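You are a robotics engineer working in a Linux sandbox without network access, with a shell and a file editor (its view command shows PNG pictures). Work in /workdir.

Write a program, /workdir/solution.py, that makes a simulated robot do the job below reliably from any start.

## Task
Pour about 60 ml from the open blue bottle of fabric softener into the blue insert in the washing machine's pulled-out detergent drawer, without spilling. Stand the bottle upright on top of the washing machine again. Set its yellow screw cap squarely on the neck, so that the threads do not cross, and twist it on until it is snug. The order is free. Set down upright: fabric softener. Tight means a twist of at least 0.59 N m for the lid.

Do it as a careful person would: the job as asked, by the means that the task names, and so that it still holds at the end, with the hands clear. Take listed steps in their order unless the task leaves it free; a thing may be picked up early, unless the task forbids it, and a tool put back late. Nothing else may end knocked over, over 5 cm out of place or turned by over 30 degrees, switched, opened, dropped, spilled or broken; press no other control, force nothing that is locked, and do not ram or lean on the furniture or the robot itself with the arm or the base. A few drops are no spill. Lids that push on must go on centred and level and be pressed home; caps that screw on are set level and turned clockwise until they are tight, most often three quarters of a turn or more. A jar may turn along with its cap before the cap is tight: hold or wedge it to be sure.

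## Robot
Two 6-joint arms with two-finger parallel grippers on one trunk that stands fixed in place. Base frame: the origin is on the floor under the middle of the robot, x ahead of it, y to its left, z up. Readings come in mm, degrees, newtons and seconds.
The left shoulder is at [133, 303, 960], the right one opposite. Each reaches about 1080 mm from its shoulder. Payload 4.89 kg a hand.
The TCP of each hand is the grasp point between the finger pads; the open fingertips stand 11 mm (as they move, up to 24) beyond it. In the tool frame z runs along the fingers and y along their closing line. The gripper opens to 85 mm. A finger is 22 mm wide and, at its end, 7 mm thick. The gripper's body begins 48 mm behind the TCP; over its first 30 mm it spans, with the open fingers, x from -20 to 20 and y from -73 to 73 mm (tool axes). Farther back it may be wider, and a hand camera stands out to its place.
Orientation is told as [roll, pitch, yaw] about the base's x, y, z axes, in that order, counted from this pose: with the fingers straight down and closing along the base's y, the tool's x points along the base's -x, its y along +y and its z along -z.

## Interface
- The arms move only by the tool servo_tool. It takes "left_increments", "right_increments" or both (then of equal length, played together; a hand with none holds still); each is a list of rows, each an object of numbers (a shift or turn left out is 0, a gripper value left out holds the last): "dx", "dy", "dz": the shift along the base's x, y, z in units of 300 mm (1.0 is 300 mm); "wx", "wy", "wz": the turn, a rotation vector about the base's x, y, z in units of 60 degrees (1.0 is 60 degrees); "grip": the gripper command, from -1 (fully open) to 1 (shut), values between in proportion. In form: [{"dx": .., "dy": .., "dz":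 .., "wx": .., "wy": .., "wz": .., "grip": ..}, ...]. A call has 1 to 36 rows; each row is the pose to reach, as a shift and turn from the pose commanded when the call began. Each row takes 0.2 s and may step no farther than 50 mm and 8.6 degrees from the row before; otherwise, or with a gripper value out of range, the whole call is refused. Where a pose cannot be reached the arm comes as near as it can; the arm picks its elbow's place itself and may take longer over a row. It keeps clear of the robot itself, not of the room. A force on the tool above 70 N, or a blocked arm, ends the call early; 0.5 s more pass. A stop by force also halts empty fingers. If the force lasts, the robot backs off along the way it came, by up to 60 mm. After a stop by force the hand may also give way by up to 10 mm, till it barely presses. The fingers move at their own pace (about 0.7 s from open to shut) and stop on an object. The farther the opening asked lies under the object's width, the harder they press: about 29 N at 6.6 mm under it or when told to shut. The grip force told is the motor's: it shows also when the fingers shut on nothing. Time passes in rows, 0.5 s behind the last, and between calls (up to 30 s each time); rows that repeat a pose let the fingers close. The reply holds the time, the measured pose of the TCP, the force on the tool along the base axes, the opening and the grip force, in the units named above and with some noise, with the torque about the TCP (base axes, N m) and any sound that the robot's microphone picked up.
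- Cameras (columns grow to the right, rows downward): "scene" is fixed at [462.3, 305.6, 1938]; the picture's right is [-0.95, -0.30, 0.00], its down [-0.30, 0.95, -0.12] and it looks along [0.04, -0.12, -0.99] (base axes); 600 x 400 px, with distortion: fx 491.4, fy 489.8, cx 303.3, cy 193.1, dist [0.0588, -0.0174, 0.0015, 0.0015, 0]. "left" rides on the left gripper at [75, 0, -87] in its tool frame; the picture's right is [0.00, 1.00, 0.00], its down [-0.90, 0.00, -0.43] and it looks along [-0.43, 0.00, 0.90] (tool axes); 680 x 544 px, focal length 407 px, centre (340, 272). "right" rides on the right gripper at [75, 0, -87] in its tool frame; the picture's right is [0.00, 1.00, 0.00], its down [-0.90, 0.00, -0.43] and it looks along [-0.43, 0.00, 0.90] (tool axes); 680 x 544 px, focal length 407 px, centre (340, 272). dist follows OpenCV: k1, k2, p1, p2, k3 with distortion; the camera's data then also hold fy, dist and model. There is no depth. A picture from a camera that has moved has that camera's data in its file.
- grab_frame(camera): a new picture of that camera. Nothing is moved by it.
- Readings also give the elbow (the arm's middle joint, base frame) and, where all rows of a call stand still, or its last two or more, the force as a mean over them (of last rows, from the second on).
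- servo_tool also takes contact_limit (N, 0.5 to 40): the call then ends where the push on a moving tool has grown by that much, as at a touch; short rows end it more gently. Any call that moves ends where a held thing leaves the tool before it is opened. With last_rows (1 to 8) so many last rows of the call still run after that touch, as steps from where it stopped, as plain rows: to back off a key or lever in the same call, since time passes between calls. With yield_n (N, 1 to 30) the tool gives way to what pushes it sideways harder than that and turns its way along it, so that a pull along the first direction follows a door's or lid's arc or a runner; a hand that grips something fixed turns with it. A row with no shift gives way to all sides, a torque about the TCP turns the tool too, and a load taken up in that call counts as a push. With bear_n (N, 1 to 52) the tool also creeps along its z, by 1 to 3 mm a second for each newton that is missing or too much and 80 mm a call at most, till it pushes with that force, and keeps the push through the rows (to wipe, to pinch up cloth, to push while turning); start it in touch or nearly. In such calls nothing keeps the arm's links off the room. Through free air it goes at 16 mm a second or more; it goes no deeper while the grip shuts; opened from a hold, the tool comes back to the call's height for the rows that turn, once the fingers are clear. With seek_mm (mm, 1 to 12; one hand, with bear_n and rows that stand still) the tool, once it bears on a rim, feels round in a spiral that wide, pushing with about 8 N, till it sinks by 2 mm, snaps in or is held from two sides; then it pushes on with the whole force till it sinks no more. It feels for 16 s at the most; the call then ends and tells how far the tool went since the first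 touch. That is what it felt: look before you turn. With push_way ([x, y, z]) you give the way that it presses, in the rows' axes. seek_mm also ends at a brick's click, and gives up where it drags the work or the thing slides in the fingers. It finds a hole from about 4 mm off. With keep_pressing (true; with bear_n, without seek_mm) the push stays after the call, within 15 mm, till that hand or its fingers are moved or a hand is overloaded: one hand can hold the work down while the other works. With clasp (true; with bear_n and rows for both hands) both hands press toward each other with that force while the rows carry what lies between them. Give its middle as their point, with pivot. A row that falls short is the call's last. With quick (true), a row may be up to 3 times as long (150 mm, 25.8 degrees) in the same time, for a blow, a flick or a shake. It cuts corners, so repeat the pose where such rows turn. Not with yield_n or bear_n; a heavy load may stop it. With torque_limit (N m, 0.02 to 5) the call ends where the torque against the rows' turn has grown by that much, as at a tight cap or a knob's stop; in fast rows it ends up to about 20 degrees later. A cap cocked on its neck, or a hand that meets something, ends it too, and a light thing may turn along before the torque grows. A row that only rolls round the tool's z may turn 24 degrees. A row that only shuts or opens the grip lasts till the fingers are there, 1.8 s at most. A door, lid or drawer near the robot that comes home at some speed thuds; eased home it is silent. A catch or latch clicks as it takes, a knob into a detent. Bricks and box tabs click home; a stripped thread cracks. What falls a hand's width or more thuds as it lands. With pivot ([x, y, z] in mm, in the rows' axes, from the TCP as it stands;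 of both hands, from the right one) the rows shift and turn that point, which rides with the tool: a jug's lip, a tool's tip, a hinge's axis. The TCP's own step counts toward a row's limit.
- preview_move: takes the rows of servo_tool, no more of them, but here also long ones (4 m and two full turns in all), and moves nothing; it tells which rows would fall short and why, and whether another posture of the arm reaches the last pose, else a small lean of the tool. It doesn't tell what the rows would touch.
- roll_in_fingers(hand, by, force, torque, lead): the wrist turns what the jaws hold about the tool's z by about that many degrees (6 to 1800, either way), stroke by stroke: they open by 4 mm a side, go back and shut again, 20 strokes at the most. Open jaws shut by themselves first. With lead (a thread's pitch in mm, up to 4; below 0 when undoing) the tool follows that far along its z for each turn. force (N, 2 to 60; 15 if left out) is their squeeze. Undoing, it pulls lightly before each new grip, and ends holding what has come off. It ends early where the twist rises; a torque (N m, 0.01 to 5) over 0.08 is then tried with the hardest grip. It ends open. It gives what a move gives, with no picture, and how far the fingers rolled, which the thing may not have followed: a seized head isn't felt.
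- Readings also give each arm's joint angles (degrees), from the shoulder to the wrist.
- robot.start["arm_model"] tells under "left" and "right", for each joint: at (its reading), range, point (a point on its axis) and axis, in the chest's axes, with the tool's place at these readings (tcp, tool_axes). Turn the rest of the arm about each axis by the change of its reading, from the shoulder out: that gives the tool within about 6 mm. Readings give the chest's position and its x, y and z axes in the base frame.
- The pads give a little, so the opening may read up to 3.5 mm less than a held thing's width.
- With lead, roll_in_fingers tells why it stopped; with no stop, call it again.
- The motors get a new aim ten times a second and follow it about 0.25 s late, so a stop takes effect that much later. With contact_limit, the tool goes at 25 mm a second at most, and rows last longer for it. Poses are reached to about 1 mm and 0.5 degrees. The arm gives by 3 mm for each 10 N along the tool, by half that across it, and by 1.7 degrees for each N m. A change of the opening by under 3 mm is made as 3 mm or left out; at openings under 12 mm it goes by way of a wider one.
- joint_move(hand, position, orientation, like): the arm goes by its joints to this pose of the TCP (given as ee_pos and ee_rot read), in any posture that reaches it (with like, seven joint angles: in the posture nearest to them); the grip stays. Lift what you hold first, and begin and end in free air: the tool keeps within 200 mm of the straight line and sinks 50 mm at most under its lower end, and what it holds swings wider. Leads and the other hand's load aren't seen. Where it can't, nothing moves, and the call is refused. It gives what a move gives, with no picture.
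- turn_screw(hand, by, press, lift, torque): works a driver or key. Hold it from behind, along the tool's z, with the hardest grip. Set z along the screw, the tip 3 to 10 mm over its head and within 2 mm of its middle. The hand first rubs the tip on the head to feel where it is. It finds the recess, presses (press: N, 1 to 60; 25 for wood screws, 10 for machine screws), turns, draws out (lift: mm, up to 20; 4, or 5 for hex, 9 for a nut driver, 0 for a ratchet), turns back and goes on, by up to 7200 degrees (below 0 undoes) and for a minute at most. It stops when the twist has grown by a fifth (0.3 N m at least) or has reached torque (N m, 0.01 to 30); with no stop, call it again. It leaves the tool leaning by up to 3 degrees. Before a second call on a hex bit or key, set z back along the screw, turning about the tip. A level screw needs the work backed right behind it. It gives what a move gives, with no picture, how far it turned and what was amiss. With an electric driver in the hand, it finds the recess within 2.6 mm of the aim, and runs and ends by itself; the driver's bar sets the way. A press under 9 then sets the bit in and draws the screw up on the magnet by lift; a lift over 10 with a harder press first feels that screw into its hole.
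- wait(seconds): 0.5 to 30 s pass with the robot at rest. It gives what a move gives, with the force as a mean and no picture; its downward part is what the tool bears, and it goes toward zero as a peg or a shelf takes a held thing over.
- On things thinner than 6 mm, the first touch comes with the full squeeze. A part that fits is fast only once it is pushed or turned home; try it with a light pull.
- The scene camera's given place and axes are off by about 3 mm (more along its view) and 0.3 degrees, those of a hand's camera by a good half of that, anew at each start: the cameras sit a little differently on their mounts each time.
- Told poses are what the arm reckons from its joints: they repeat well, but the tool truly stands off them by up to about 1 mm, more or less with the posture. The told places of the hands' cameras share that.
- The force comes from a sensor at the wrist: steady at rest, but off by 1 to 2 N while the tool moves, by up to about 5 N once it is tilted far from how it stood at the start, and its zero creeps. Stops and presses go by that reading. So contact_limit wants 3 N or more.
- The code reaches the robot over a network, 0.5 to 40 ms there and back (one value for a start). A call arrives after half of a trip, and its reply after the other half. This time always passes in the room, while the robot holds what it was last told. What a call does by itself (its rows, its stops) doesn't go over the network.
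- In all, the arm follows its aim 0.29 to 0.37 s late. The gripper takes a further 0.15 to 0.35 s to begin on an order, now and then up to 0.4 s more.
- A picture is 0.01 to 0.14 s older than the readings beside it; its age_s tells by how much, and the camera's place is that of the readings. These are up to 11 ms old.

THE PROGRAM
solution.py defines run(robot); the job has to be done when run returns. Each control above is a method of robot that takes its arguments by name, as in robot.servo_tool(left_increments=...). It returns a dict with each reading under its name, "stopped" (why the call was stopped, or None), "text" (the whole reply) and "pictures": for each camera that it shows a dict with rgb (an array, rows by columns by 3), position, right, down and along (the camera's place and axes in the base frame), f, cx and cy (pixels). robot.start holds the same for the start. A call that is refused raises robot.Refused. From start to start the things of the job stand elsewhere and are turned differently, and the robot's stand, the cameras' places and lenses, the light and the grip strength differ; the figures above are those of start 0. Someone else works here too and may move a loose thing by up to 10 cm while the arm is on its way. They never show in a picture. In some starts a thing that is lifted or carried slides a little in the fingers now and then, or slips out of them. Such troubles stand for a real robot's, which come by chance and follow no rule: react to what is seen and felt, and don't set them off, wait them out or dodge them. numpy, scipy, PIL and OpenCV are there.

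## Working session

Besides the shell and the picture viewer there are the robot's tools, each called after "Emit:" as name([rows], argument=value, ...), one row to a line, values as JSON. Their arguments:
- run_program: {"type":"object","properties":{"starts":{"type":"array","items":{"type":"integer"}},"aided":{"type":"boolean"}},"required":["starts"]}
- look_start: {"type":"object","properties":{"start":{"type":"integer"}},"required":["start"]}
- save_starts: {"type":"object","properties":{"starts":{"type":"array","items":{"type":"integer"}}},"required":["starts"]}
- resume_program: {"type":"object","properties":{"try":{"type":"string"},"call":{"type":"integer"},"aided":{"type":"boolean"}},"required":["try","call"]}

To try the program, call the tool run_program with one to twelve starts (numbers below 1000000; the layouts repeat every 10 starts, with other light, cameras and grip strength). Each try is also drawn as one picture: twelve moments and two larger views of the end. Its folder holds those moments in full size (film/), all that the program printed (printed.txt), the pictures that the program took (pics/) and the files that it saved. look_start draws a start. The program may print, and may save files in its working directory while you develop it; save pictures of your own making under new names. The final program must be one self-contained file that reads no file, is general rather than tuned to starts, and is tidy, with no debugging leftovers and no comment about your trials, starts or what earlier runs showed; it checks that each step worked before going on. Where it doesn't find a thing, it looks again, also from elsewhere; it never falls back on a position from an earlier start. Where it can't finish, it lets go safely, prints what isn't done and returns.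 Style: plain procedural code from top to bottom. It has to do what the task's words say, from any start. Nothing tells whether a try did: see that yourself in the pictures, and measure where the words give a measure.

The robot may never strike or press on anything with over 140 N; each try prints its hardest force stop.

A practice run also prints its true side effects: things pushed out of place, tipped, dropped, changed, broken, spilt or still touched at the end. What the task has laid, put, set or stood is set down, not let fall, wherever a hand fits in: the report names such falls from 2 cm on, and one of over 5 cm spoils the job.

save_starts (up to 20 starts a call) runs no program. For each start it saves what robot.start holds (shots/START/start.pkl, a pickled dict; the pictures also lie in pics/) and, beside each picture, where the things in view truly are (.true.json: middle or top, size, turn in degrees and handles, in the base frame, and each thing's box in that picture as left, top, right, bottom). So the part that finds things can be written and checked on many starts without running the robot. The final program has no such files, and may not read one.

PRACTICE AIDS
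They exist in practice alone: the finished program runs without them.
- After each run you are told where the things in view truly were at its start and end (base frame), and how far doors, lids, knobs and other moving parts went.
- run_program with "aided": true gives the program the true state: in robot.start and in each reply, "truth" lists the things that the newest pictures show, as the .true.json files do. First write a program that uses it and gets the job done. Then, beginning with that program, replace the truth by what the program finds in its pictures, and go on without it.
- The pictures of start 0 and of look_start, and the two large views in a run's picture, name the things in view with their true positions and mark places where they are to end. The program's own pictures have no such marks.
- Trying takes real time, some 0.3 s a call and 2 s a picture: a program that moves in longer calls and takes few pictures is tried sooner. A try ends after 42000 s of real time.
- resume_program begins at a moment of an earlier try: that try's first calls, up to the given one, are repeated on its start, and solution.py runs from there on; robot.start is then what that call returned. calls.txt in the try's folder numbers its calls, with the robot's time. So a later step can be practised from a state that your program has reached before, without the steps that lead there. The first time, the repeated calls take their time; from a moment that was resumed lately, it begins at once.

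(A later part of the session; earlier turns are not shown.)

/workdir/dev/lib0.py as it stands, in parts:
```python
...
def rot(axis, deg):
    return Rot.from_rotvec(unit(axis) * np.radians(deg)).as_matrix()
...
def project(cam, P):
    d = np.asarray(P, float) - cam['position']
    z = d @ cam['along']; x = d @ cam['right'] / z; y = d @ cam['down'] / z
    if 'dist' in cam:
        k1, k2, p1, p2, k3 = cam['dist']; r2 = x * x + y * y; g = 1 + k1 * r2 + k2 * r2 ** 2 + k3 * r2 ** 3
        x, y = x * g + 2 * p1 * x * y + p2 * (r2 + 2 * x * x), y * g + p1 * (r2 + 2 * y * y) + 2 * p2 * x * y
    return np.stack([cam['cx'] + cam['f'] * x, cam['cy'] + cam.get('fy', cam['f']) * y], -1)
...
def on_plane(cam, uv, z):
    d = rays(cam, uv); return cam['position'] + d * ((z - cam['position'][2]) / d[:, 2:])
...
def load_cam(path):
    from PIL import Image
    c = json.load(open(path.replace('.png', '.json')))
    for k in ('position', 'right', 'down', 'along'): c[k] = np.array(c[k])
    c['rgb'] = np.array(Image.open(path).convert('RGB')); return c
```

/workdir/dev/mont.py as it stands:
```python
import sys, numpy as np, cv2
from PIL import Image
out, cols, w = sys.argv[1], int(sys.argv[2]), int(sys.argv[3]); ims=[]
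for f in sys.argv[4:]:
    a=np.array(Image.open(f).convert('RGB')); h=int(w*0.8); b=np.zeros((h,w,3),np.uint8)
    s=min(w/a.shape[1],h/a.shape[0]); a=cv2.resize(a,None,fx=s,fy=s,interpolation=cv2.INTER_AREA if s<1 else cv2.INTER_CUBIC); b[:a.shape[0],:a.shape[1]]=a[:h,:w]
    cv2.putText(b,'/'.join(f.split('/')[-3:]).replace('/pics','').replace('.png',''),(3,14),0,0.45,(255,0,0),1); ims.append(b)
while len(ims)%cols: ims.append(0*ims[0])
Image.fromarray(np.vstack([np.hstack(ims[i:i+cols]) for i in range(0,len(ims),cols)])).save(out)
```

View /workdir/dev/a.png

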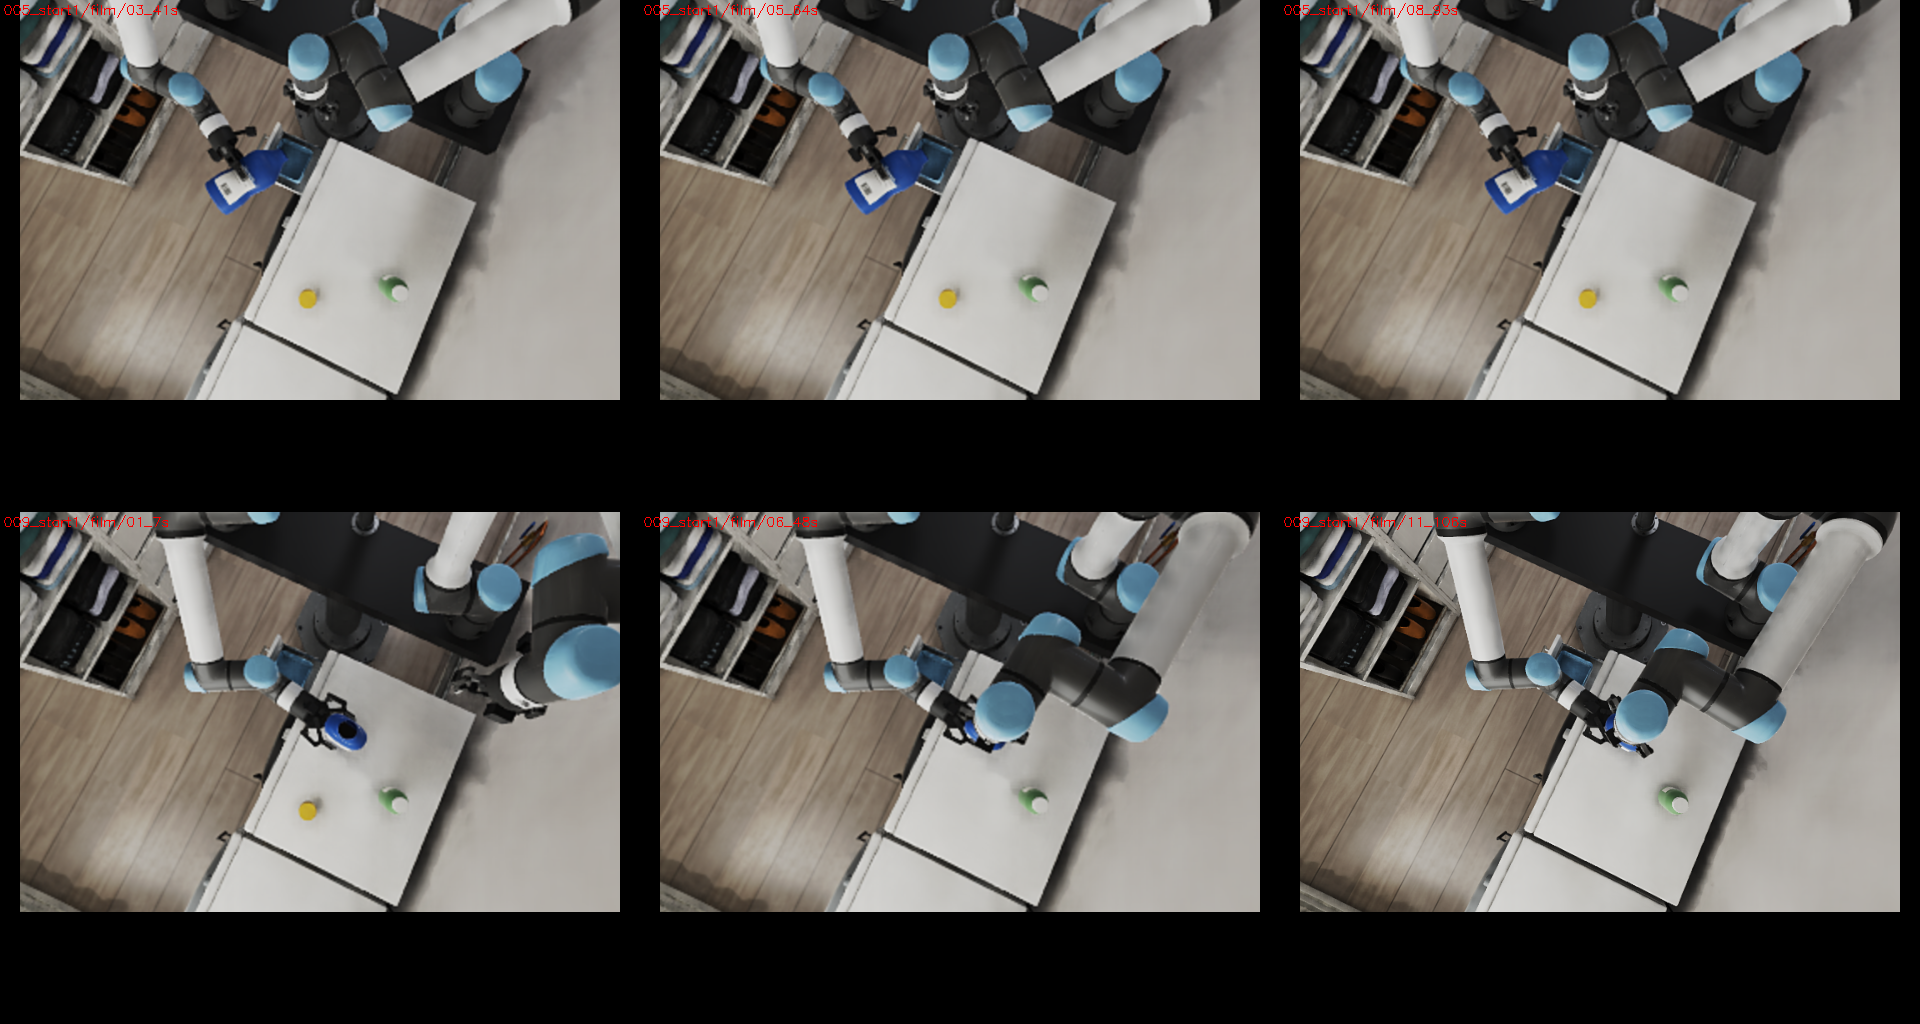

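```bash
cd /workdir; cat > dev/t2.py <<'E'
import sys; sys.path.insert(0,'dev')
from lib0 import *
def things(s):
    T={}
    for c in ('scene','left','right'):
        for t in json.load(open(f'shots/{s}/pics/000_{c}.true.json'))['things']: T[t['name']]=t
    return T
if __name__=='__main__':
  for s in range(20):
    T=things(s)
    for c in ('scene','left','right'):
        cam=load_cam(f'shots/{s}/pics/000_{c}.png'); hsv=cv2.cvtColor(cv2.GaussianBlur(cam['rgb'],(3,3),0),cv2.COLOR_RGB2HSV_FULL).astype(float)
        H=hsv[...,0]*360/256; Sx=hsv[...,1]/255; V=hsv[...,2]
        out=f'{s:2d} {c:5s}'
        for t in json.load(open(f'shots/{s}/pics/000_{c}.true.json'))['things']:
            if t['name'] in('fabric softener','detergent insert','gall soap bottle') and 'box' in t:
                x0,y0,x1,y1=t['box']; sl=np.s_[max(y0,0):y1,max(x0,0):x1]
                m=((H[sl]>170)&(H[sl]<260)&(Sx[sl]>.2)&(V[sl]>30)) if t['name'][0]!='g' else ((H[sl]>70)&(H[sl]<170)&(Sx[sl]>.15)&(V[sl]>30))
                if m.sum()>30: out+=' | %s H%s S%s V%s'%(t['name'][:3],np.percentile(H[sl][m],[5,50,95]).round().astype(int),(np.percentile(Sx[sl][m],[10,50,90])*100).round().astype(int),np.percentile(V[sl][m],[10,90]).astype(int))
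        m=(H>35)&(H<70)&(Sx>.55)&(V>90)
        if m.sum()>30: out+=' | y H%s S%s'%(np.percentile(H[m],[5,50,95]).round().astype(int),(np.percentile(Sx[m],[50])*100).round().astype(int))
        print(out)
E
python dev/t2.py; python - <<'E'
import sys; sys.path.insert(0,'/workdir/dev')
from lib0 import *
c=load_cam('/workdir/shots/1/pics/000_scene.png'); print(on_plane(c,[[345,12]],797), on_plane(c,[[160,5],[472,152],[512,72]],797))
c=load_cam('/workdir/shots/5/pics/000_scene.png'); print(on_plane(c,[[290,58]],797), on_plane(c,[[118,82],[438,152],[450,70],[135,15]],797))
E
```

```text
 0 scene | fab H[217 225 228] S[37 62 75] V[ 90 191] | det H[207 210 212] S[35 51 57] V[ 53 128] | y H[45 55 55] S[66]
 0 left  | fab H[225 226 231] S[35 71 82] V[ 53 115] | det H[207 210 212] S[35 52 56] V[ 44 122] | y H[37 41 45] S[74]
 0 right | fab H[219 226 240] S[28 50 62] V[ 40 165] | det H[204 210 214] S[32 42 50] V[ 50 124] | y H[35 39 45] S[70]
 1 scene | fab H[217 222 225] S[36 62 74] V[ 66 221] | det H[200 207 210] S[28 49 52] V[ 65 147] | gal H[107 111 118] S[18 26 34] V[ 95 220] | y H[48 51 52] S[73]
 1 left  | fab H[221 225 228] S[35 71 80] V[ 62 106] | det H[204 208 211] S[45 51 56] V[ 44 101] | gal H[ 96 111 115] S[24 37 39] V[53 81] | y H[38 39 45] S[70]
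 1 right | fab H[219 224 225] S[38 70 79] V[ 80 132] | det H[204 208 211] S[37 52 59] V[ 50 119] | gal H[120 128 155] S[20 29 33] V[40 52] | y H[39 46 49] S[68]
 2 scene | fab H[215 224 226] S[36 71 78] V[ 82 182] | det H[205 210 211] S[36 56 60] V[ 46 125] | y H[46 53 55] S[69]
 2 left  | fab H[224 226 229] S[34 71 84] V[ 53 135] | det H[205 211 212] S[35 50 56] V[ 51 145] | y H[37 39 42] S[69]
 2 right | fab H[221 225 226] S[36 71 88] V[ 60 151] | det H[204 210 212] S[27 49 56] V[ 45 143] | y H[39 45 52] S[62]
 3 scene | fab H[219 224 226] S[35 62 76] V[ 68 171] | det H[205 210 212] S[29 53 57] V[ 53 113] | y H[49 52 52] S[73]
 3 left  | fab H[224 226 228] S[43 71 77] V[ 77 120] | det H[208 211 214] S[41 53 57] V[ 54 138] | y H[38 41 46] S[74]
 3 right | fab H[219 225 228] S[43 65 74] V[ 74 137] | det H[205 210 212] S[37 49 55] V[ 57 132] | y H[39 45 52] S[65]
 4 scene | fab H[218 225 228] S[35 61 75] V[ 77 176] | det H[205 208 211] S[32 51 56] V[ 55 113] | y H[41 52 52] S[68]
 4 left  | fab H[224 225 226] S[41 68 76] V[ 54 132] | det H[205 208 211] S[38 51 55] V[ 70 154] | y H[38 42 45] S[73]
 4 right | fab H[219 225 228] S[37 64 70] V[ 57 164] | det H[202 208 211] S[33 49 53] V[ 54 125] | y H[38 44 51] S[70]
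 5 scene | fab H[211 217 226] S[37 57 73] V[ 73 223] | det H[201 210 224] S[30 53 61] V[ 58 203] | y H[55 55 56] S[67]
 5 left  | fab H[224 225 226] S[40 67 75] V[ 74 105] | det H[204 208 211] S[33 48 55] V[ 45 122] | y H[37 39 44] S[74]
 5 right | fab H[217 224 225] S[32 67 76] V[ 82 165] | det H[205 208 212] S[38 53 58] V[ 55 141]
 6 scene | fab H[216 224 229] S[35 62 80] V[ 50 191] | det H[207 211 214] S[35 53 60] V[ 55 136] | y H[46 53 53] S[67]
 6 left  | fab H[224 225 230] S[39 68 78] V[ 51 113] | det H[204 208 212] S[32 46 52] V[ 52 142] | y H[35 37 41] S[74]
 6 right | fab H[224 225 228] S[52 72 76] V[ 65 144] | det H[208 211 215] S[31 50 55] V[ 56 153] | y H[35 41 45] S[71]
 7 scene | fab H[218 225 228] S[35 60 71] V[ 86 182] | det H[208 211 214] S[33 51 57] V[ 56 127] | y H[48 52 52] S[69]
 7 left  | fab H[218 224 225] S[42 68 76] V[ 66 128] | det H[201 207 210] S[33 49 54] V[ 45 120] | y H[38 42 49] S[71]
 7 right | fab H[215 222 226] S[34 67 74] V[104 222] | det H[202 210 214] S[29 48 54] V[ 56 162] | y H[37 49 52] S[69]
 8 scene | fab H[217 222 225] S[32 58 76] V[ 64 195] | det H[202 208 211] S[35 48 56] V[ 44 119] | y H[46 53 53] S[71]
 8 left  | fab H[221 224 226] S[33 64 76] V[ 60 106] | det H[202 208 211] S[37 54 60] V[ 39 122] | y H[38 39 46] S[74]
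 8 right | fab H[218 224 226] S[37 65 73] V[ 77 171] | det H[201 207 211] S[33 43 49] V[ 45 119] | y H[37 44 51] S[63]
 9 scene | fab H[200 225 229] S[28 54 73] V[ 58 156] | det H[202 207 210] S[28 45 50] V[45 89] | y H[38 48 49] S[73]
 9 left  | fab H[222 224 225] S[34 66 76] V[ 62 108] | det H[204 208 210] S[43 53 56] V[ 48 114] | y H[39 42 48] S[73]
 9 right | fab H[222 225 228] S[30 61 69] V[ 51 130] | det H[204 208 210] S[36 47 52] V[ 46 109] | y H[39 44 51] S[63]
10 scene | fab H[217 225 228] S[35 62 73] V[ 77 188] | det H[205 210 214] S[34 50 56] V[ 49 128] | y H[44 52 52] S[68]
10 left  | fab H[224 225 228] S[33 70 80] V[ 52 105] | det H[205 210 212] S[34 53 57] V[ 39 117] | y H[37 39 44] S[74]
10 right | fab H[218 224 228] S[36 56 70] V[ 37 173] | det H[205 210 212] S[37 49 54] V[ 42 121] | y H[37 42 52] S[71]
11 scene | fab H[217 224 228] S[35 65 85] V[ 47 208] | det H[200 208 211] S[27 49 52] V[ 60 172] | y H[46 49 51] S[74]
11 left  | fab H[221 225 228] S[33 65 79] V[ 73 124] | det H[205 208 211] S[35 52 56] V[ 48 123] | y H[38 39 45] S[69]
11 right | fab H[222 225 226] S[43 71 79] V[ 77 134] | det H[205 210 212] S[39 50 56] V[ 55 130] | y H[38 46 52] S[64]
12 scene | fab H[218 225 228] S[38 66 75] V[ 80 190] | det H[205 210 212] S[33 51 56] V[ 46 134] | y H[41 52 53] S[69]
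12 left  | fab H[222 225 231] S[33 69 79] V[ 65 104] | det H[204 208 212] S[34 48 53] V[ 41 122] | y H[35 38 42] S[71]
12 right | fab H[219 224 226] S[34 67 75] V[ 74 153] | det H[204 208 211] S[31 45 51] V[ 41 133] | y H[37 42 44] S[69]
13 scene | fab H[212 222 226] S[33 55 70] V[ 95 218] | det H[200 210 212] S[29 51 57] V[ 66 154] | y H[52 53 53] S[69]
13 left  | fab H[222 225 225] S[43 71 77] V[ 78 119] | det H[205 210 212] S[34 55 60] V[ 54 138] | y H[39 42 46] S[72]
13 right | fab H[214 222 224] S[33 65 75] V[ 90 193] | det H[205 210 211] S[43 57 61] V[ 67 164] | y H[46 51 56] S[64]
14 scene | fab H[219 225 228] S[37 63 75] V[ 76 184] | det H[207 211 214] S[30 52 57] V[ 45 111] | y H[39 51 51] S[69]
14 left  | fab H[224 226 228] S[40 71 81] V[ 46 106] | det H[207 211 215] S[40 57 61] V[ 46 116] | y H[38 41 45] S[72]
14 right | fab H[217 224 226] S[32 69 78] V[ 55 177] | det H[207 211 214] S[42 56 60] V[ 54 128] | y H[41 45 49] S[72]
15 scene | fab H[217 222 225] S[34 66 75] V[ 87 219] | det H[201 207 211] S[30 49 57] V[ 64 143] | y H[48 53 55] S[71]
15 left  | fab H[222 224 225] S[42 68 76] V[ 84 113] | det H[202 205 210] S[36 49 56] V[ 52 123] | y H[38 41 46] S[75]
15 right | fab H[222 224 226] S[39 64 73] V[ 70 107] | det H[198 204 210] S[33 45 51] V[ 52 120]
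16 scene | fab H[218 222 231] S[35 56 71] V[ 78 192] | det H[201 207 210] S[26 45 51] V[ 52 147] | y H[45 46 48] S[76]
16 left  | fab H[222 225 226] S[36 69 79] V[58 92] | det H[201 205 210] S[35 49 54] V[ 41 118] | y H[37 38 44] S[73]
16 right | fab H[222 224 226] S[50 71 76] V[ 71 104] | det H[201 207 210] S[34 47 54] V[ 39 102] | y H[38 46 51] S[66]
17 scene | fab H[218 225 228] S[35 58 69] V[ 70 164] | det H[204 208 211] S[32 47 53] V[ 43 113] | y H[39 49 49] S[72]
17 left  | fab H[222 225 233] S[36 62 71] V[ 53 123] | det H[204 210 214] S[30 43 49] V[ 45 126] | y H[35 37 39] S[70]
17 right | fab H[214 221 225] S[30 58 71] V[ 71 212] | det H[198 205 210] S[31 47 53] V[ 47 142] | y H[38 51 52] S[70]
18 scene | fab H[215 224 225] S[31 59 79] V[ 72 199] | det H[207 210 212] S[30 53 58] V[ 51 129] | y H[46 53 53] S[67]
18 left  | fab H[222 225 228] S[38 68 80] V[ 75 129] | det H[207 211 214] S[38 58 62] V[ 47 162] | y H[41 44 48] S[71]
18 right | fab H[215 224 228] S[36 61 75] V[ 75 156] | det H[204 211 214] S[34 53 58] V[ 44 118] | y H[45 46 49] S[57]
19 scene | fab H[217 224 226] S[34 60 77] V[ 73 176] | det H[207 210 212] S[34 53 60] V[ 60 112] | y H[45 53 55] S[67]
19 left  | fab H[224 225 226] S[38 68 76] V[ 72 139] | det H[205 210 212] S[38 51 58] V[ 61 144] | y H[38 41 45] S[73]
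19 right | fab H[221 225 226] S[38 67 73] V[ 83 170] | det H[207 210 214] S[35 51 56] V[ 65 147] | y H[38 44 49] S[72]
[[-90.13  -3.96 797.  ]] [[ 142.68 -550.24  797.  ]
 [ 166.14  537.71  797.  ]
 [-122.01  551.11  797.  ]]
[[-69.48   7.23 797.  ]] [[ 180.23 -533.13  797.  ]
 [ 179.92  560.18  797.  ]
 [-152.08  559.02  797.  ]
 [-115.57 -597.73  797.  ]]
```

```bash
cd /workdir; ls runs/008_start1/pics runs/005_start1/pics | grep png | tr '\n' ' '; python dev/mont.py dev/a.png 4 480 $(ls runs/008_start1/pics/*left.png | head -8) $(ls runs/005_start1/pics/*left.png | head -2) shots/{3,8}/pics/000_right.png
```

```text
000_left.png 000_right.png 000_scene.png 014_left.png 018_left.png 025_left.png 029_left.png 037_left.png 040_left.png 048_left.png 051_left.png 058_left.png 062_left.png 070_left.png 073_left.png 081_left.png 084_left.png 091_left.png 095_left.png 102_left.png 107_left.png 000_left.png 000_right.png 000_scene.png 007_left.png 027_left.png 030_left.png 032_left.png 036_left.png 040_left.png 041_right.png 044_left.png 046_left.png 048_left.png 
```

View /workdir/dev/a.png

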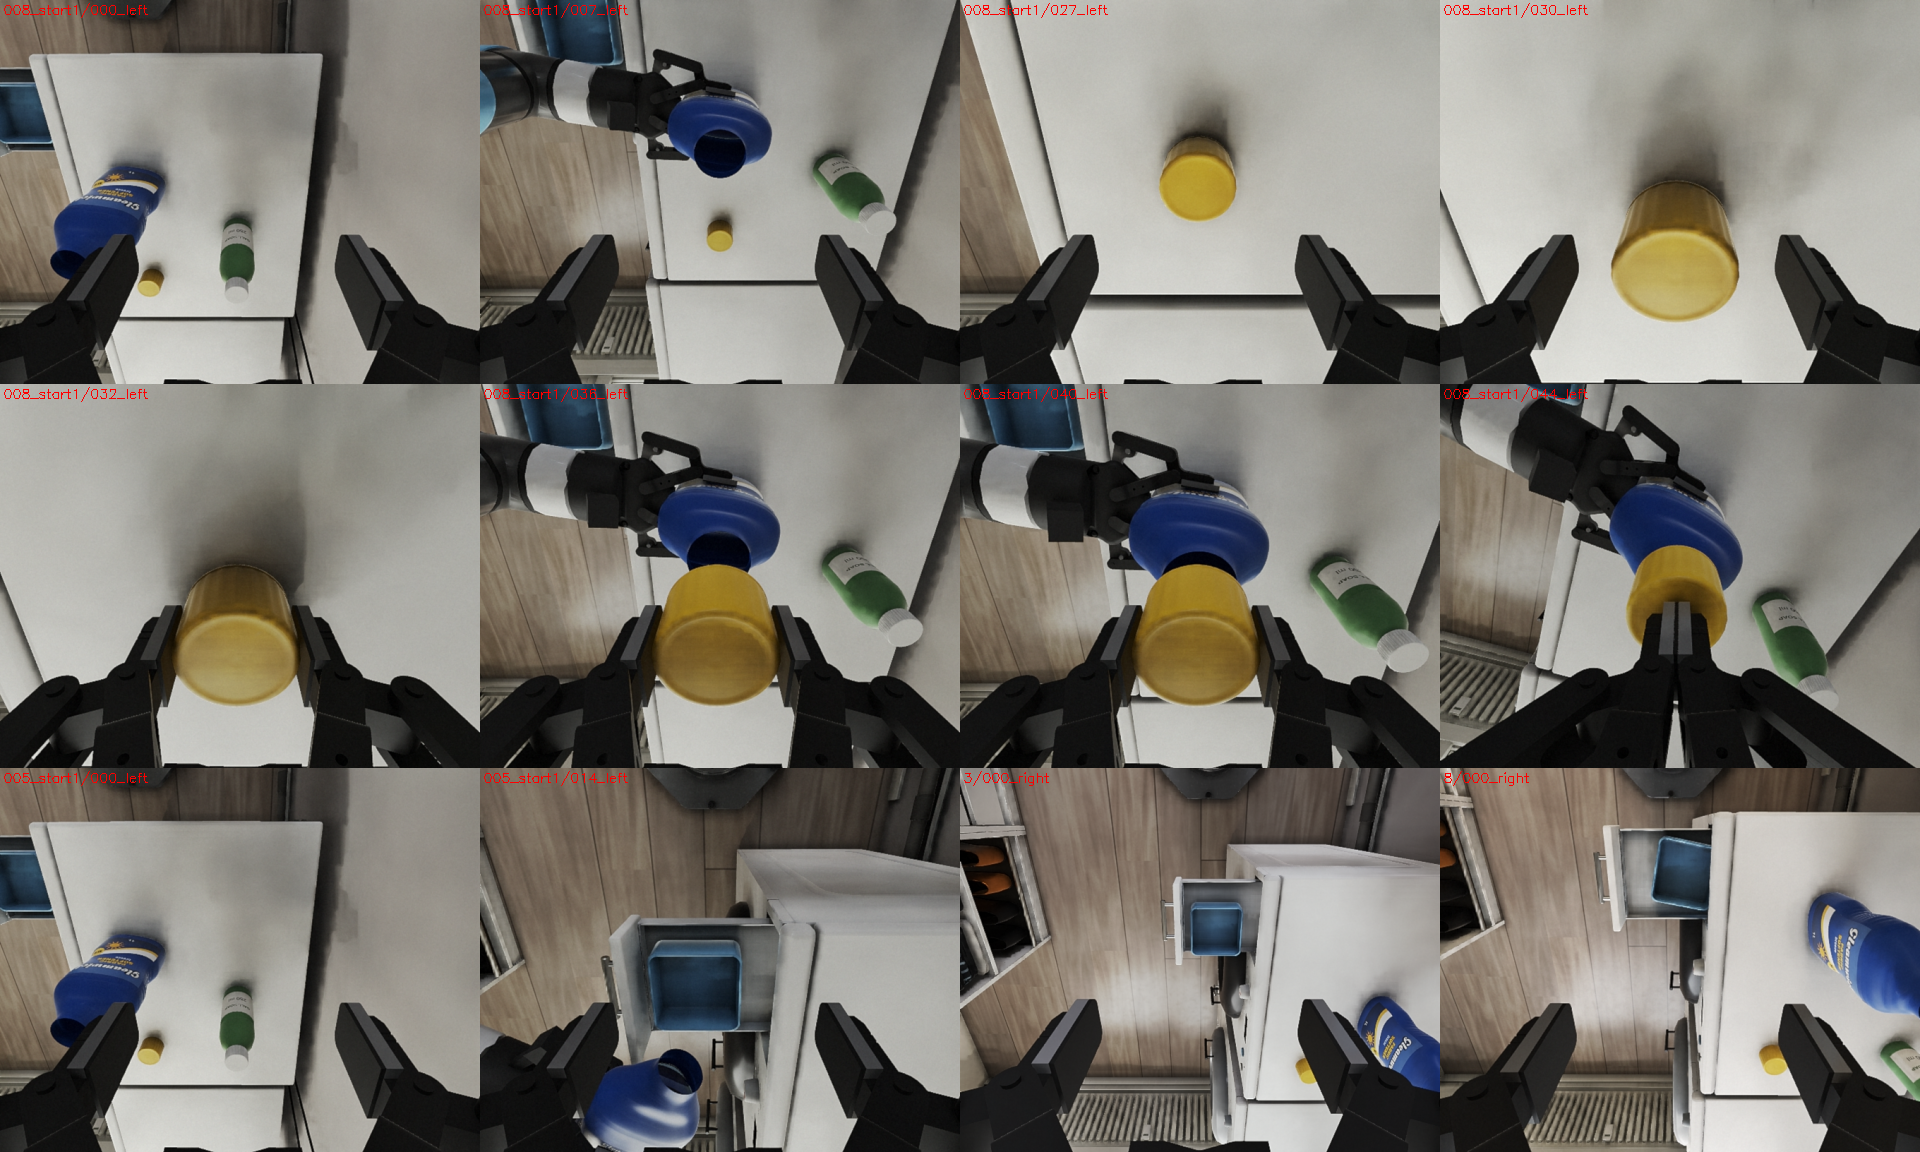

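```bash
cd /workdir; cat > dev/t3.py <<'E'
import sys; sys.path.insert(0,'dev')
from t2 import *
from scipy.optimize import least_squares
ang=np.linspace(0,2*np.pi,32,endpoint=False); D=np.stack([np.cos(ang),np.sin(ang)])
def lathe(rings,e):
    c,s=np.sign(D)*np.abs(D)**e
    return np.vstack([np.column_stack([a*c,b*s,np.full(32,z)]) for z,a,b in rings])
def hsv(cam):
    h=cv2.cvtColor(cv2.GaussianBlur(cam['rgb'],(3,3),0).astype(np.float32)/255,cv2.COLOR_RGB2HSV); return h[...,0],h[...,1],h[...,2]
obs=[]
items=[(f'shots/{s}/pics/000_{c}.png',things(s)['fabric softener']) for s in range(20) for c in ('scene','left','right')]
items+=[('runs/008_start1/pics/007_left.png',things(1)['fabric softener'])]
for f,t in items:
    cam=load_cam(f); H,Sx,V=hsv(cam); m=((H>216)&(H<245)&(Sx>.4)&(V>.04)).astype(np.uint8)
    m=cv2.morphologyEx(m,cv2.MORPH_OPEN,np.ones((3,3)))
    n,lab,st,ce=cv2.connectedComponentsWithStats(cv2.dilate(m,np.ones((9,9))))
    if n<2: continue
    k=1+np.argmax(st[1:,4]); pts=np.argwhere((lab==k)&(m>0))[:,::-1].astype(float)
    if len(pts)<300: continue
    obs.append((f,cam,t,(pts@D).max(0)+.5))
Z=[2,15,40,130,150,170,190,205,218,232]
def res(x,ret=False):
    rings=[(z,x[2*i],x[2*i+1]) for i,z in enumerate(Z[:-2])]+[(218,x[-3],x[-3]),(x[-4],x[-2],x[-2])]; M=lathe(rings,x[-1]); out=[]
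    for f,cam,t,h in obs:
        uv=project(cam,M@rot([0,0,1],t['yaw']).T+[*t['centre'][:2],850]); r=h-(uv@D).max(0)
        w=np.ones(32)
        for _ in range(6):
            sh=np.linalg.lstsq((D*w).T,r*w,rcond=None)[0]; e=r-sh@D; w=1/np.sqrt(1+(e/1.0)**2*4)
        out.append(e)
    return np.array(out) if ret else np.r_[np.ravel(out),(x-x0)*0.05]
x0=np.array([48,26,54,30,55,31,55,33,55,33,50,30,40,26,30,23,232,21.5,21.5,0.85],float)
r=res(x0,True); good=(np.abs(r)<5).mean(1)>.93; print(good.sum(),len(obs)); obs=[o for o,g in zip(obs,good) if g]
x=least_squares(res,x0,loss='cauchy',f_scale=1,max_nfev=25).x; print(x)
r=res(x,True)
for o,e in zip(obs,r): print(o[0],np.round(np.abs(e).mean(),2),np.round(e.min(),1),np.round(e.max(),1))
E
python dev/t3.py
```

```text
29 61
[ 50.38  23.92  51.85  24.34  53.09  26.04  54.92  30.82  55.11  31.83  53.63  29.74  40.    26.    30.    23.   237.06  21.5   19.49   0.76]
shots/0/pics/000_scene.png 0.31 -0.6 0.9
shots/1/pics/000_scene.png 0.23 -0.9 0.2
shots/2/pics/000_scene.png 0.37 -0.5 1.0
shots/3/pics/000_scene.png 0.23 -0.6 0.6
shots/3/pics/000_left.png 0.77 -1.3 3.1
shots/4/pics/000_scene.png 0.46 -1.4 1.3
shots/4/pics/000_left.png 1.18 -9.7 2.8
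shots/5/pics/000_scene.png 1.34 -7.6 1.4
shots/6/pics/000_scene.png 0.45 -2.0 0.6
shots/6/pics/000_left.png 0.67 -3.3 1.0
shots/7/pics/000_scene.png 0.25 -0.9 0.4
shots/7/pics/000_left.png 1.65 -8.9 1.6
shots/8/pics/000_scene.png 0.38 -1.5 0.5
shots/8/pics/000_left.png 2.25 -12.9 1.3
shots/9/pics/000_scene.png 1.79 -4.4 -0.3
shots/9/pics/000_left.png 1.25 -8.5 1.6
shots/10/pics/000_scene.png 0.21 -0.4 0.6
shots/11/pics/000_scene.png 0.58 -4.8 0.5
shots/12/pics/000_scene.png 0.33 -0.2 0.9
shots/13/pics/000_scene.png 1.17 -5.8 -0.0
shots/13/pics/000_left.png 0.84 -1.1 3.2
shots/14/pics/000_scene.png 0.53 -0.4 2.2
shots/15/pics/000_scene.png 0.29 -0.6 0.8
shots/16/pics/000_scene.png 0.42 -2.4 0.7
shots/17/pics/000_scene.png 0.2 -0.6 0.5
shots/17/pics/000_left.png 0.57 -3.7 0.6
shots/18/pics/000_scene.png 0.64 -3.2 0.4
shots/19/pics/000_scene.png 0.36 -2.1 0.5
shots/19/pics/000_left.png 0.6 -0.7 1.6
```

```bash
cd /workdir; cat dev/e4.py; cut -c1-150 runs/007_start1/printed.txt | head -70; head -30 runs/009_start1/printed.txt | cut -c1-420
```

```text
def pour_pose(lipxy, az, tilt, lipz):
    R = rot(azdir(az), -tilt) @ frame(azdir(az), [0, 0, 1])
    side = frame(azdir(az), [0, 0, 1]).T @ azdir(az + 90)
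    lip = np.array([122, 0, 8]) + 21.5 * side
    return np.array([*lipxy, lipz]) - R @ lip, R
def extra(r): return [l for l in r['text'].split('\n') if not l.startswith(('left', 'right', 'time', 'chest'))]
def tilt_of(r): return np.degrees(np.arccos(pose_of(r, 'right')[1][2, 0]))
def run(robot):
    import time
    init(robot); T0 = time.time(); print(time.ctime())
    lip = np.array([454, -8]) - 10 * azdir(150)[:2]
    S['right'] = pour_pose(lip, 58, 90, 862)
    for t in np.arange(90.15, 92.3, 0.15):
        r = play('right', [pour_pose(lip, 58, t, 862)]); print('%.2f' % t, r['time_s'], r['right_contact_force'], 'tilt %.2f' % tilt_of(r), 'real %.1f' % (time.time() - T0))
        f = []
        for k in range(14):
            r = robot.wait(seconds=0.5); print('     ', r['time_s'], r['right_mean force'], r['right_contact_force'][2], 'tilt %.2f' % tilt_of(r), extra(r))
            f.append(r['right_mean force'][2])
            if k >= 2 and f[-1] - f[-3] < 0.04: break
        g = robot.grab_frame(camera='left'); print('real %.1f' % (time.time() - T0))
    print(time.ctime())
Sun Jan  3 04:14:42 2027
90.15 121.9 [-0.2, 1.6, -4.0] tilt 90.00 real 3.2
      122.9 [-0.38, 1.59, -4.14] -4.0 tilt 90.00 []
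      123.9 [-0.39, 1.57, -4.14] -4.1 tilt 90.00 []
      124.9 [-0.39, 1.58, -4.15] -4.0 tilt 90.00 []
real 12.2
90.30 125.9 [-0.9, 1.6, -3.9] tilt 90.50 real 15.2
      126.9 [-0.94, 1.51, -4.1] -4.2 tilt 90.50 []
      127.9 [-0.92, 1.49, -4.09] -4.1 tilt 90.50 []
      128.9 [-0.96, 1.48, -4.12] -4.1 tilt 90.50 []
real 24.4
90.45 129.8 [-0.9, 1.5, -4.1] tilt 90.50 real 26.9
      130.8 [-0.92, 1.47, -4.13] -4.4 tilt 90.50 []
      131.8 [-0.94, 1.48, -4.13] -4.4 tilt 90.50 []
      132.8 [-0.92, 1.51, -4.15] -4.2 tilt 90.50 []
real 35.9
90.60 133.7 [-1.0, 1.2, -4.3] tilt 90.50 real 38.2
      134.7 [-0.94, 1.0, -4.23] -4.3 tilt 90.50 []
      135.7 [-0.96, 1.0, -4.23] -4.1 tilt 90.50 []
      136.7 [-0.98, 1.0, -4.23] -4.2 tilt 90.50 []
real 46.8
90.75 137.7 [-0.9, 1.1, -4.2] tilt 90.50 real 49.3
      138.7 [-1.0, 1.04, -4.25] -4.2 tilt 90.50 []
      139.7 [-0.96, 1.02, -4.22] -4.2 tilt 90.50 []
      140.7 [-0.95, 1.04, -4.22] -4.2 tilt 90.50 []
real 58.2
90.90 141.6 [-0.8, 1.5, -3.9] tilt 91.10 real 115.5
      142.6 [-0.64, 1.31, -3.81] -3.8 tilt 91.10 []
      143.6 [-0.63, 1.32, -3.64] -3.5 tilt 91.10 []
      144.6 [-0.6, 1.32, -3.5] -3.6 tilt 91.10 []
      145.6 [-0.58, 1.33, -3.37] -3.4 tilt 91.10 []
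      146.6 [-0.59, 1.32, -3.35] -3.4 tilt 91.10 []
      147.6 [-0.61, 1.3, -3.34] -3.1 tilt 91.10 []
real 748.3
91.05 148.5 [-0.7, 1.4, -3.3] tilt 91.10 real 750.6
      149.5 [-0.58, 1.3, -3.31] -3.2 tilt 91.10 []
      150.5 [-0.6, 1.26, -3.33] -3.2 tilt 91.10 []
      151.5 [-0.58, 1.29, -3.34] -3.3 tilt 91.10 []
real 758.4
91.20 152.4 [-0.5, 1.3, -3.5] tilt 91.10 real 760.5
      153.4 [-0.61, 1.26, -3.31] -3.4 tilt 91.10 []
      154.4 [-0.61, 1.29, -3.31] -3.3 tilt 91.10 []
      155.4 [-0.6, 1.28, -3.35] -3.3 tilt 91.10 []
real 768.8
91.35 156.3 [-0.7, 1.3, -3.3] tilt 91.10 real 771.1
      157.3 [-0.63, 1.3, -3.34] -3.2 tilt 91.10 []
      158.4 [-0.62, 1.28, -3.32] -3.3 tilt 91.10 []
      159.4 [-0.65, 1.29, -3.33] -3.4 tilt 91.10 []
real 779.1
91.50 160.3 [-0.6, 1.3, -3.5] tilt 91.10 real 781.6
      161.3 [-0.61, 1.28, -3.26] -3.1 tilt 91.10 []
      162.3 [-0.62, 1.28, -3.06] -3.1 tilt 91.10 []
      163.3 [-0.63, 1.31, -3.08] -3.1 tilt 91.10 []
      164.3 [-0.64, 1.29, -3.08] -3.0 tilt 91.10 []
real 793.1
91.65 165.2 [-0.3, 1.1, -3.2] tilt 91.80 real 795.4
      166.2 [-0.36, 1.09, -3.19] -3.2 tilt 91.80 []
      167.2 [-0.37, 1.08, -3.18] -3.2 tilt 91.80 []
      168.2 [-0.38, 1.11, -3.17] -3.2 tilt 91.80 []
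real 803.3
91.80 169.1 [-0.1, 1.1, -3.3] tilt 91.80 real 805.5
      170.1 [-0.34, 1.11, -3.17] -3.3 tilt 91.80 []
      171.1 [-0.34, 1.12, -3.17] -3.2 tilt 91.80 []
      172.1 [-0.35, 1.09, -3.17] -3.2 tilt 91.80 []
real 813.7
91.95 173.0 [-0.5, 1.5, -3.3] tilt 91.80 real 816.0
      174.0 [-0.49, 1.46, -3.29] -3.2 tilt 91.80 []
      175.1 [-0.51, 1.48, -3.3] -3.3 tilt 91.80 []
      176.1 [-0.51, 1.46, -3.29] -3.3 tilt 91.80 []
real 824.1
off t 49.6 p [570.9, 218.8, 1146.8] F [-0.1, 0.0, 0.1] mF None T [0.0, -0.03, 0.0] gap 49.7 30.3 q [ 7.  6. 84. 89. 90.  7.] None []
      rot [0.1, -0.1, 0.0] right F [-0.4, 0.7, 0.2] T [-0.07, -0.06, -0.14] [567.0, 215.4, 934.6]
seek t 63.6 p [570.3, 221.0, 1113.8] F [-0.6, -1.0, 1.3] mF [-0.42, -0.7, 6.98] T [0.06, -0.05, 0.0] gap 49.7 30.3 q [ 7.  6. 88. 93. 90.  7.] stopped in row 3 (left hand): it sank and bears again, or is held from two sides; the commanded pose is now the measured one ['the left tool went since the first touch: [-0.6, 2.7, -29.3]', 'stopped in row 3 (left hand): it sank and bears again, or is held from two sides; the 
      rot [-0.2, 0.8, 0.1] right F [0.0, 1.0, 2.3] T [-0.19, -0.06, -0.11] [567.2, 215.9, 934.7]
   truth [('fabric softener', [569.0, 221.0, 982.0], -100.0, 0), ('lid', [570.0, 221.0, 1102.0], -90.0, 0)]
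bear t 65.5 p [570.2, 220.9, 1113.8] F [-1.5, 0.0, 7.4] mF [-1.43, -0.78, 6.93] T [0.05, -0.02, 0.01] gap 49.7 29.8 q [ 7.  6. 88. 93. 90.  7.] None []
      rot [-0.2, 0.7, 0.1] right F [0.2, 1.3, 0.6] T [-0.11, -0.05, -0.13] [567.1, 215.9, 934.7]
   truth [('fabric softener', [569.0, 221.0, 982.0], -100.0, 0), ('lid', [570.0, 221.0, 1102.0], -90.0, 0)]
turn t 67.2 p [570.6, 220.9, 1113.4] F [-1.7, -1.6, 4.8] mF None T [0.05, -0.01, 0.05] gap 49.7 30.3 q [  7.   6.  88.  93.  90. -33.] None []
      rot [-0.4, 0.7, -39.7] right F [0.3, 1.5, 0.6] T [-0.13, -0.01, -0.18] [567.3, 215.9, 934.7]
turn t 68.9 p [569.8, 221.3, 1113.0] F [-1.7, -1.4, 2.5] mF None T [-0.22, 0.1, 0.06] gap 49.7 30.8 q [  7.   6.  88.  94.  90. -72.] None []
      rot [-0.4, 0.4, -79.7] right F [-0.3, 1.7, 0.6] T [-0.12, -0.16, -0.16] [567.1, 216.2, 934.5]
turn t 70.6 p [570.1, 220.9, 1112.6] F [-2.3, -1.9, 7.0] mF None T [-0.04, 0.5, 0.05] gap 49.7 30.2 q [   7.    6.   88.   94.   91. -112.] None []
      rot [-0.7, 0.4, -119.7] right F [0.9, 1.0, 0.3] T [-0.12, -0.12, -0.1] [567.4, 216.2, 934.5]
turn t 72.3 p [569.9, 221.9, 1112.5] F [-2.6, -1.1, 3.0] mF None T [0.13, 0.33, 0.06] gap 49.7 30.4 q [   7.    5.   89.   94.   91. -152.] None []
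      rot [-0.4, 0.4, -159.7] right F [0.7, 2.3, 0.6] T [-0.18, -0.05, -0.13] [567.4, 216.4, 934.6]
   truth [('fabric softener', [569.0, 222.0, 982.0], -100.0, 0), ('lid', [570.0, 222.0, 1100.0], 110.0, 0)]
roll t 99.0 p [569.0, 219.7, 1111.9] F [0.8, -0.5, 0.9] mF [0.34, -0.34, 0.65] T [0.09, 0.1, -0.01] gap 73.8 0.2 q [  7.   5.  90.  95.  90. -25.] the twist at the wrist rose to the torque asked for ['fingers rolled: 101.0', 'strokes: 3', 'stopped: the twist at the wrist rose to the torque asked for']
      rot [-0.2, -0.6, -32.2] right F [-0.7, -0.4, 2.0] T [-0.23, -0.13, -0.1] [567.2, 215.9, 935.0]
   truth [('fabric softener', [569.0, 220.0, 982.0], -105.0, 0), ('lid', [569.0, 220.0, 1099.0], -5.0, 0)]
grip t 101.2 p [569.3, 219.8, 1112.1] F [-0.6, -0.8, 0.8] mF [0.08, -0.69, 0.86] T [0.13, 0.0, -0.01] gap 48.6 30.7 q [  7.   5.  89.  95.  90. -25.] None []
      rot [-0.1, -0.6, -32.2] right F [-0.8, 0.1, 3.5] T [-0.18, 0.0, -0.1] [567.2, 215.9, 935.0]
test t 102.7 p [569.2, 220.0, 1112.1] F [0.5, -0.4, 1.5] mF [0.27, -0.62, 0.97] T [0.14, 0.05, 0.12] gap 48.6 30.3 q [  7.   5.  90.  95.  90. -26.] None []
      rot [-0.1, -0.7, -32.7] right F [-1.6, 1.0, 3.6] T [-0.3, -0.11, -0.2] [567.2, 216.0, 935.0]
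test t 104.2 p [569.2, 220.0, 1112.1] F [-0.1, -1.0, 1.0] mF [0.27, -0.96, 1.15] T [0.12, -0.04, 0.57] gap 48.6 30.6 q [  7.   5.  90.  95.  90. -26.] None []
      rot [-0.1, -0.7, -33.3] right F [-1.0, 1.4, 3.4] T [-0.05, 0.03, -0.63] [567.2, 216.0, 934.9]
test t 105.7 p [569.2, 220.0, 1112.0] F [0.5, -0.9, 1.3] mF [0.28, -0.91, 1.07] T [0.15, -0.08, 0.78] gap 48.6 30.8 q [  7.   5.  90.  95.  90. -27.] None []
      rot [0.0, -0.6, -33.7] right F [-2.2, 1.3, 3.1] T [-0.2, -0.12, -0.85] [567.1, 216.1, 934.9]
   truth [('fabric softener', [569.0, 221.0, 982.0], -106.0, 0), ('lid', [569.0, 221.0, 1099.0], -6.0, 0)]
```

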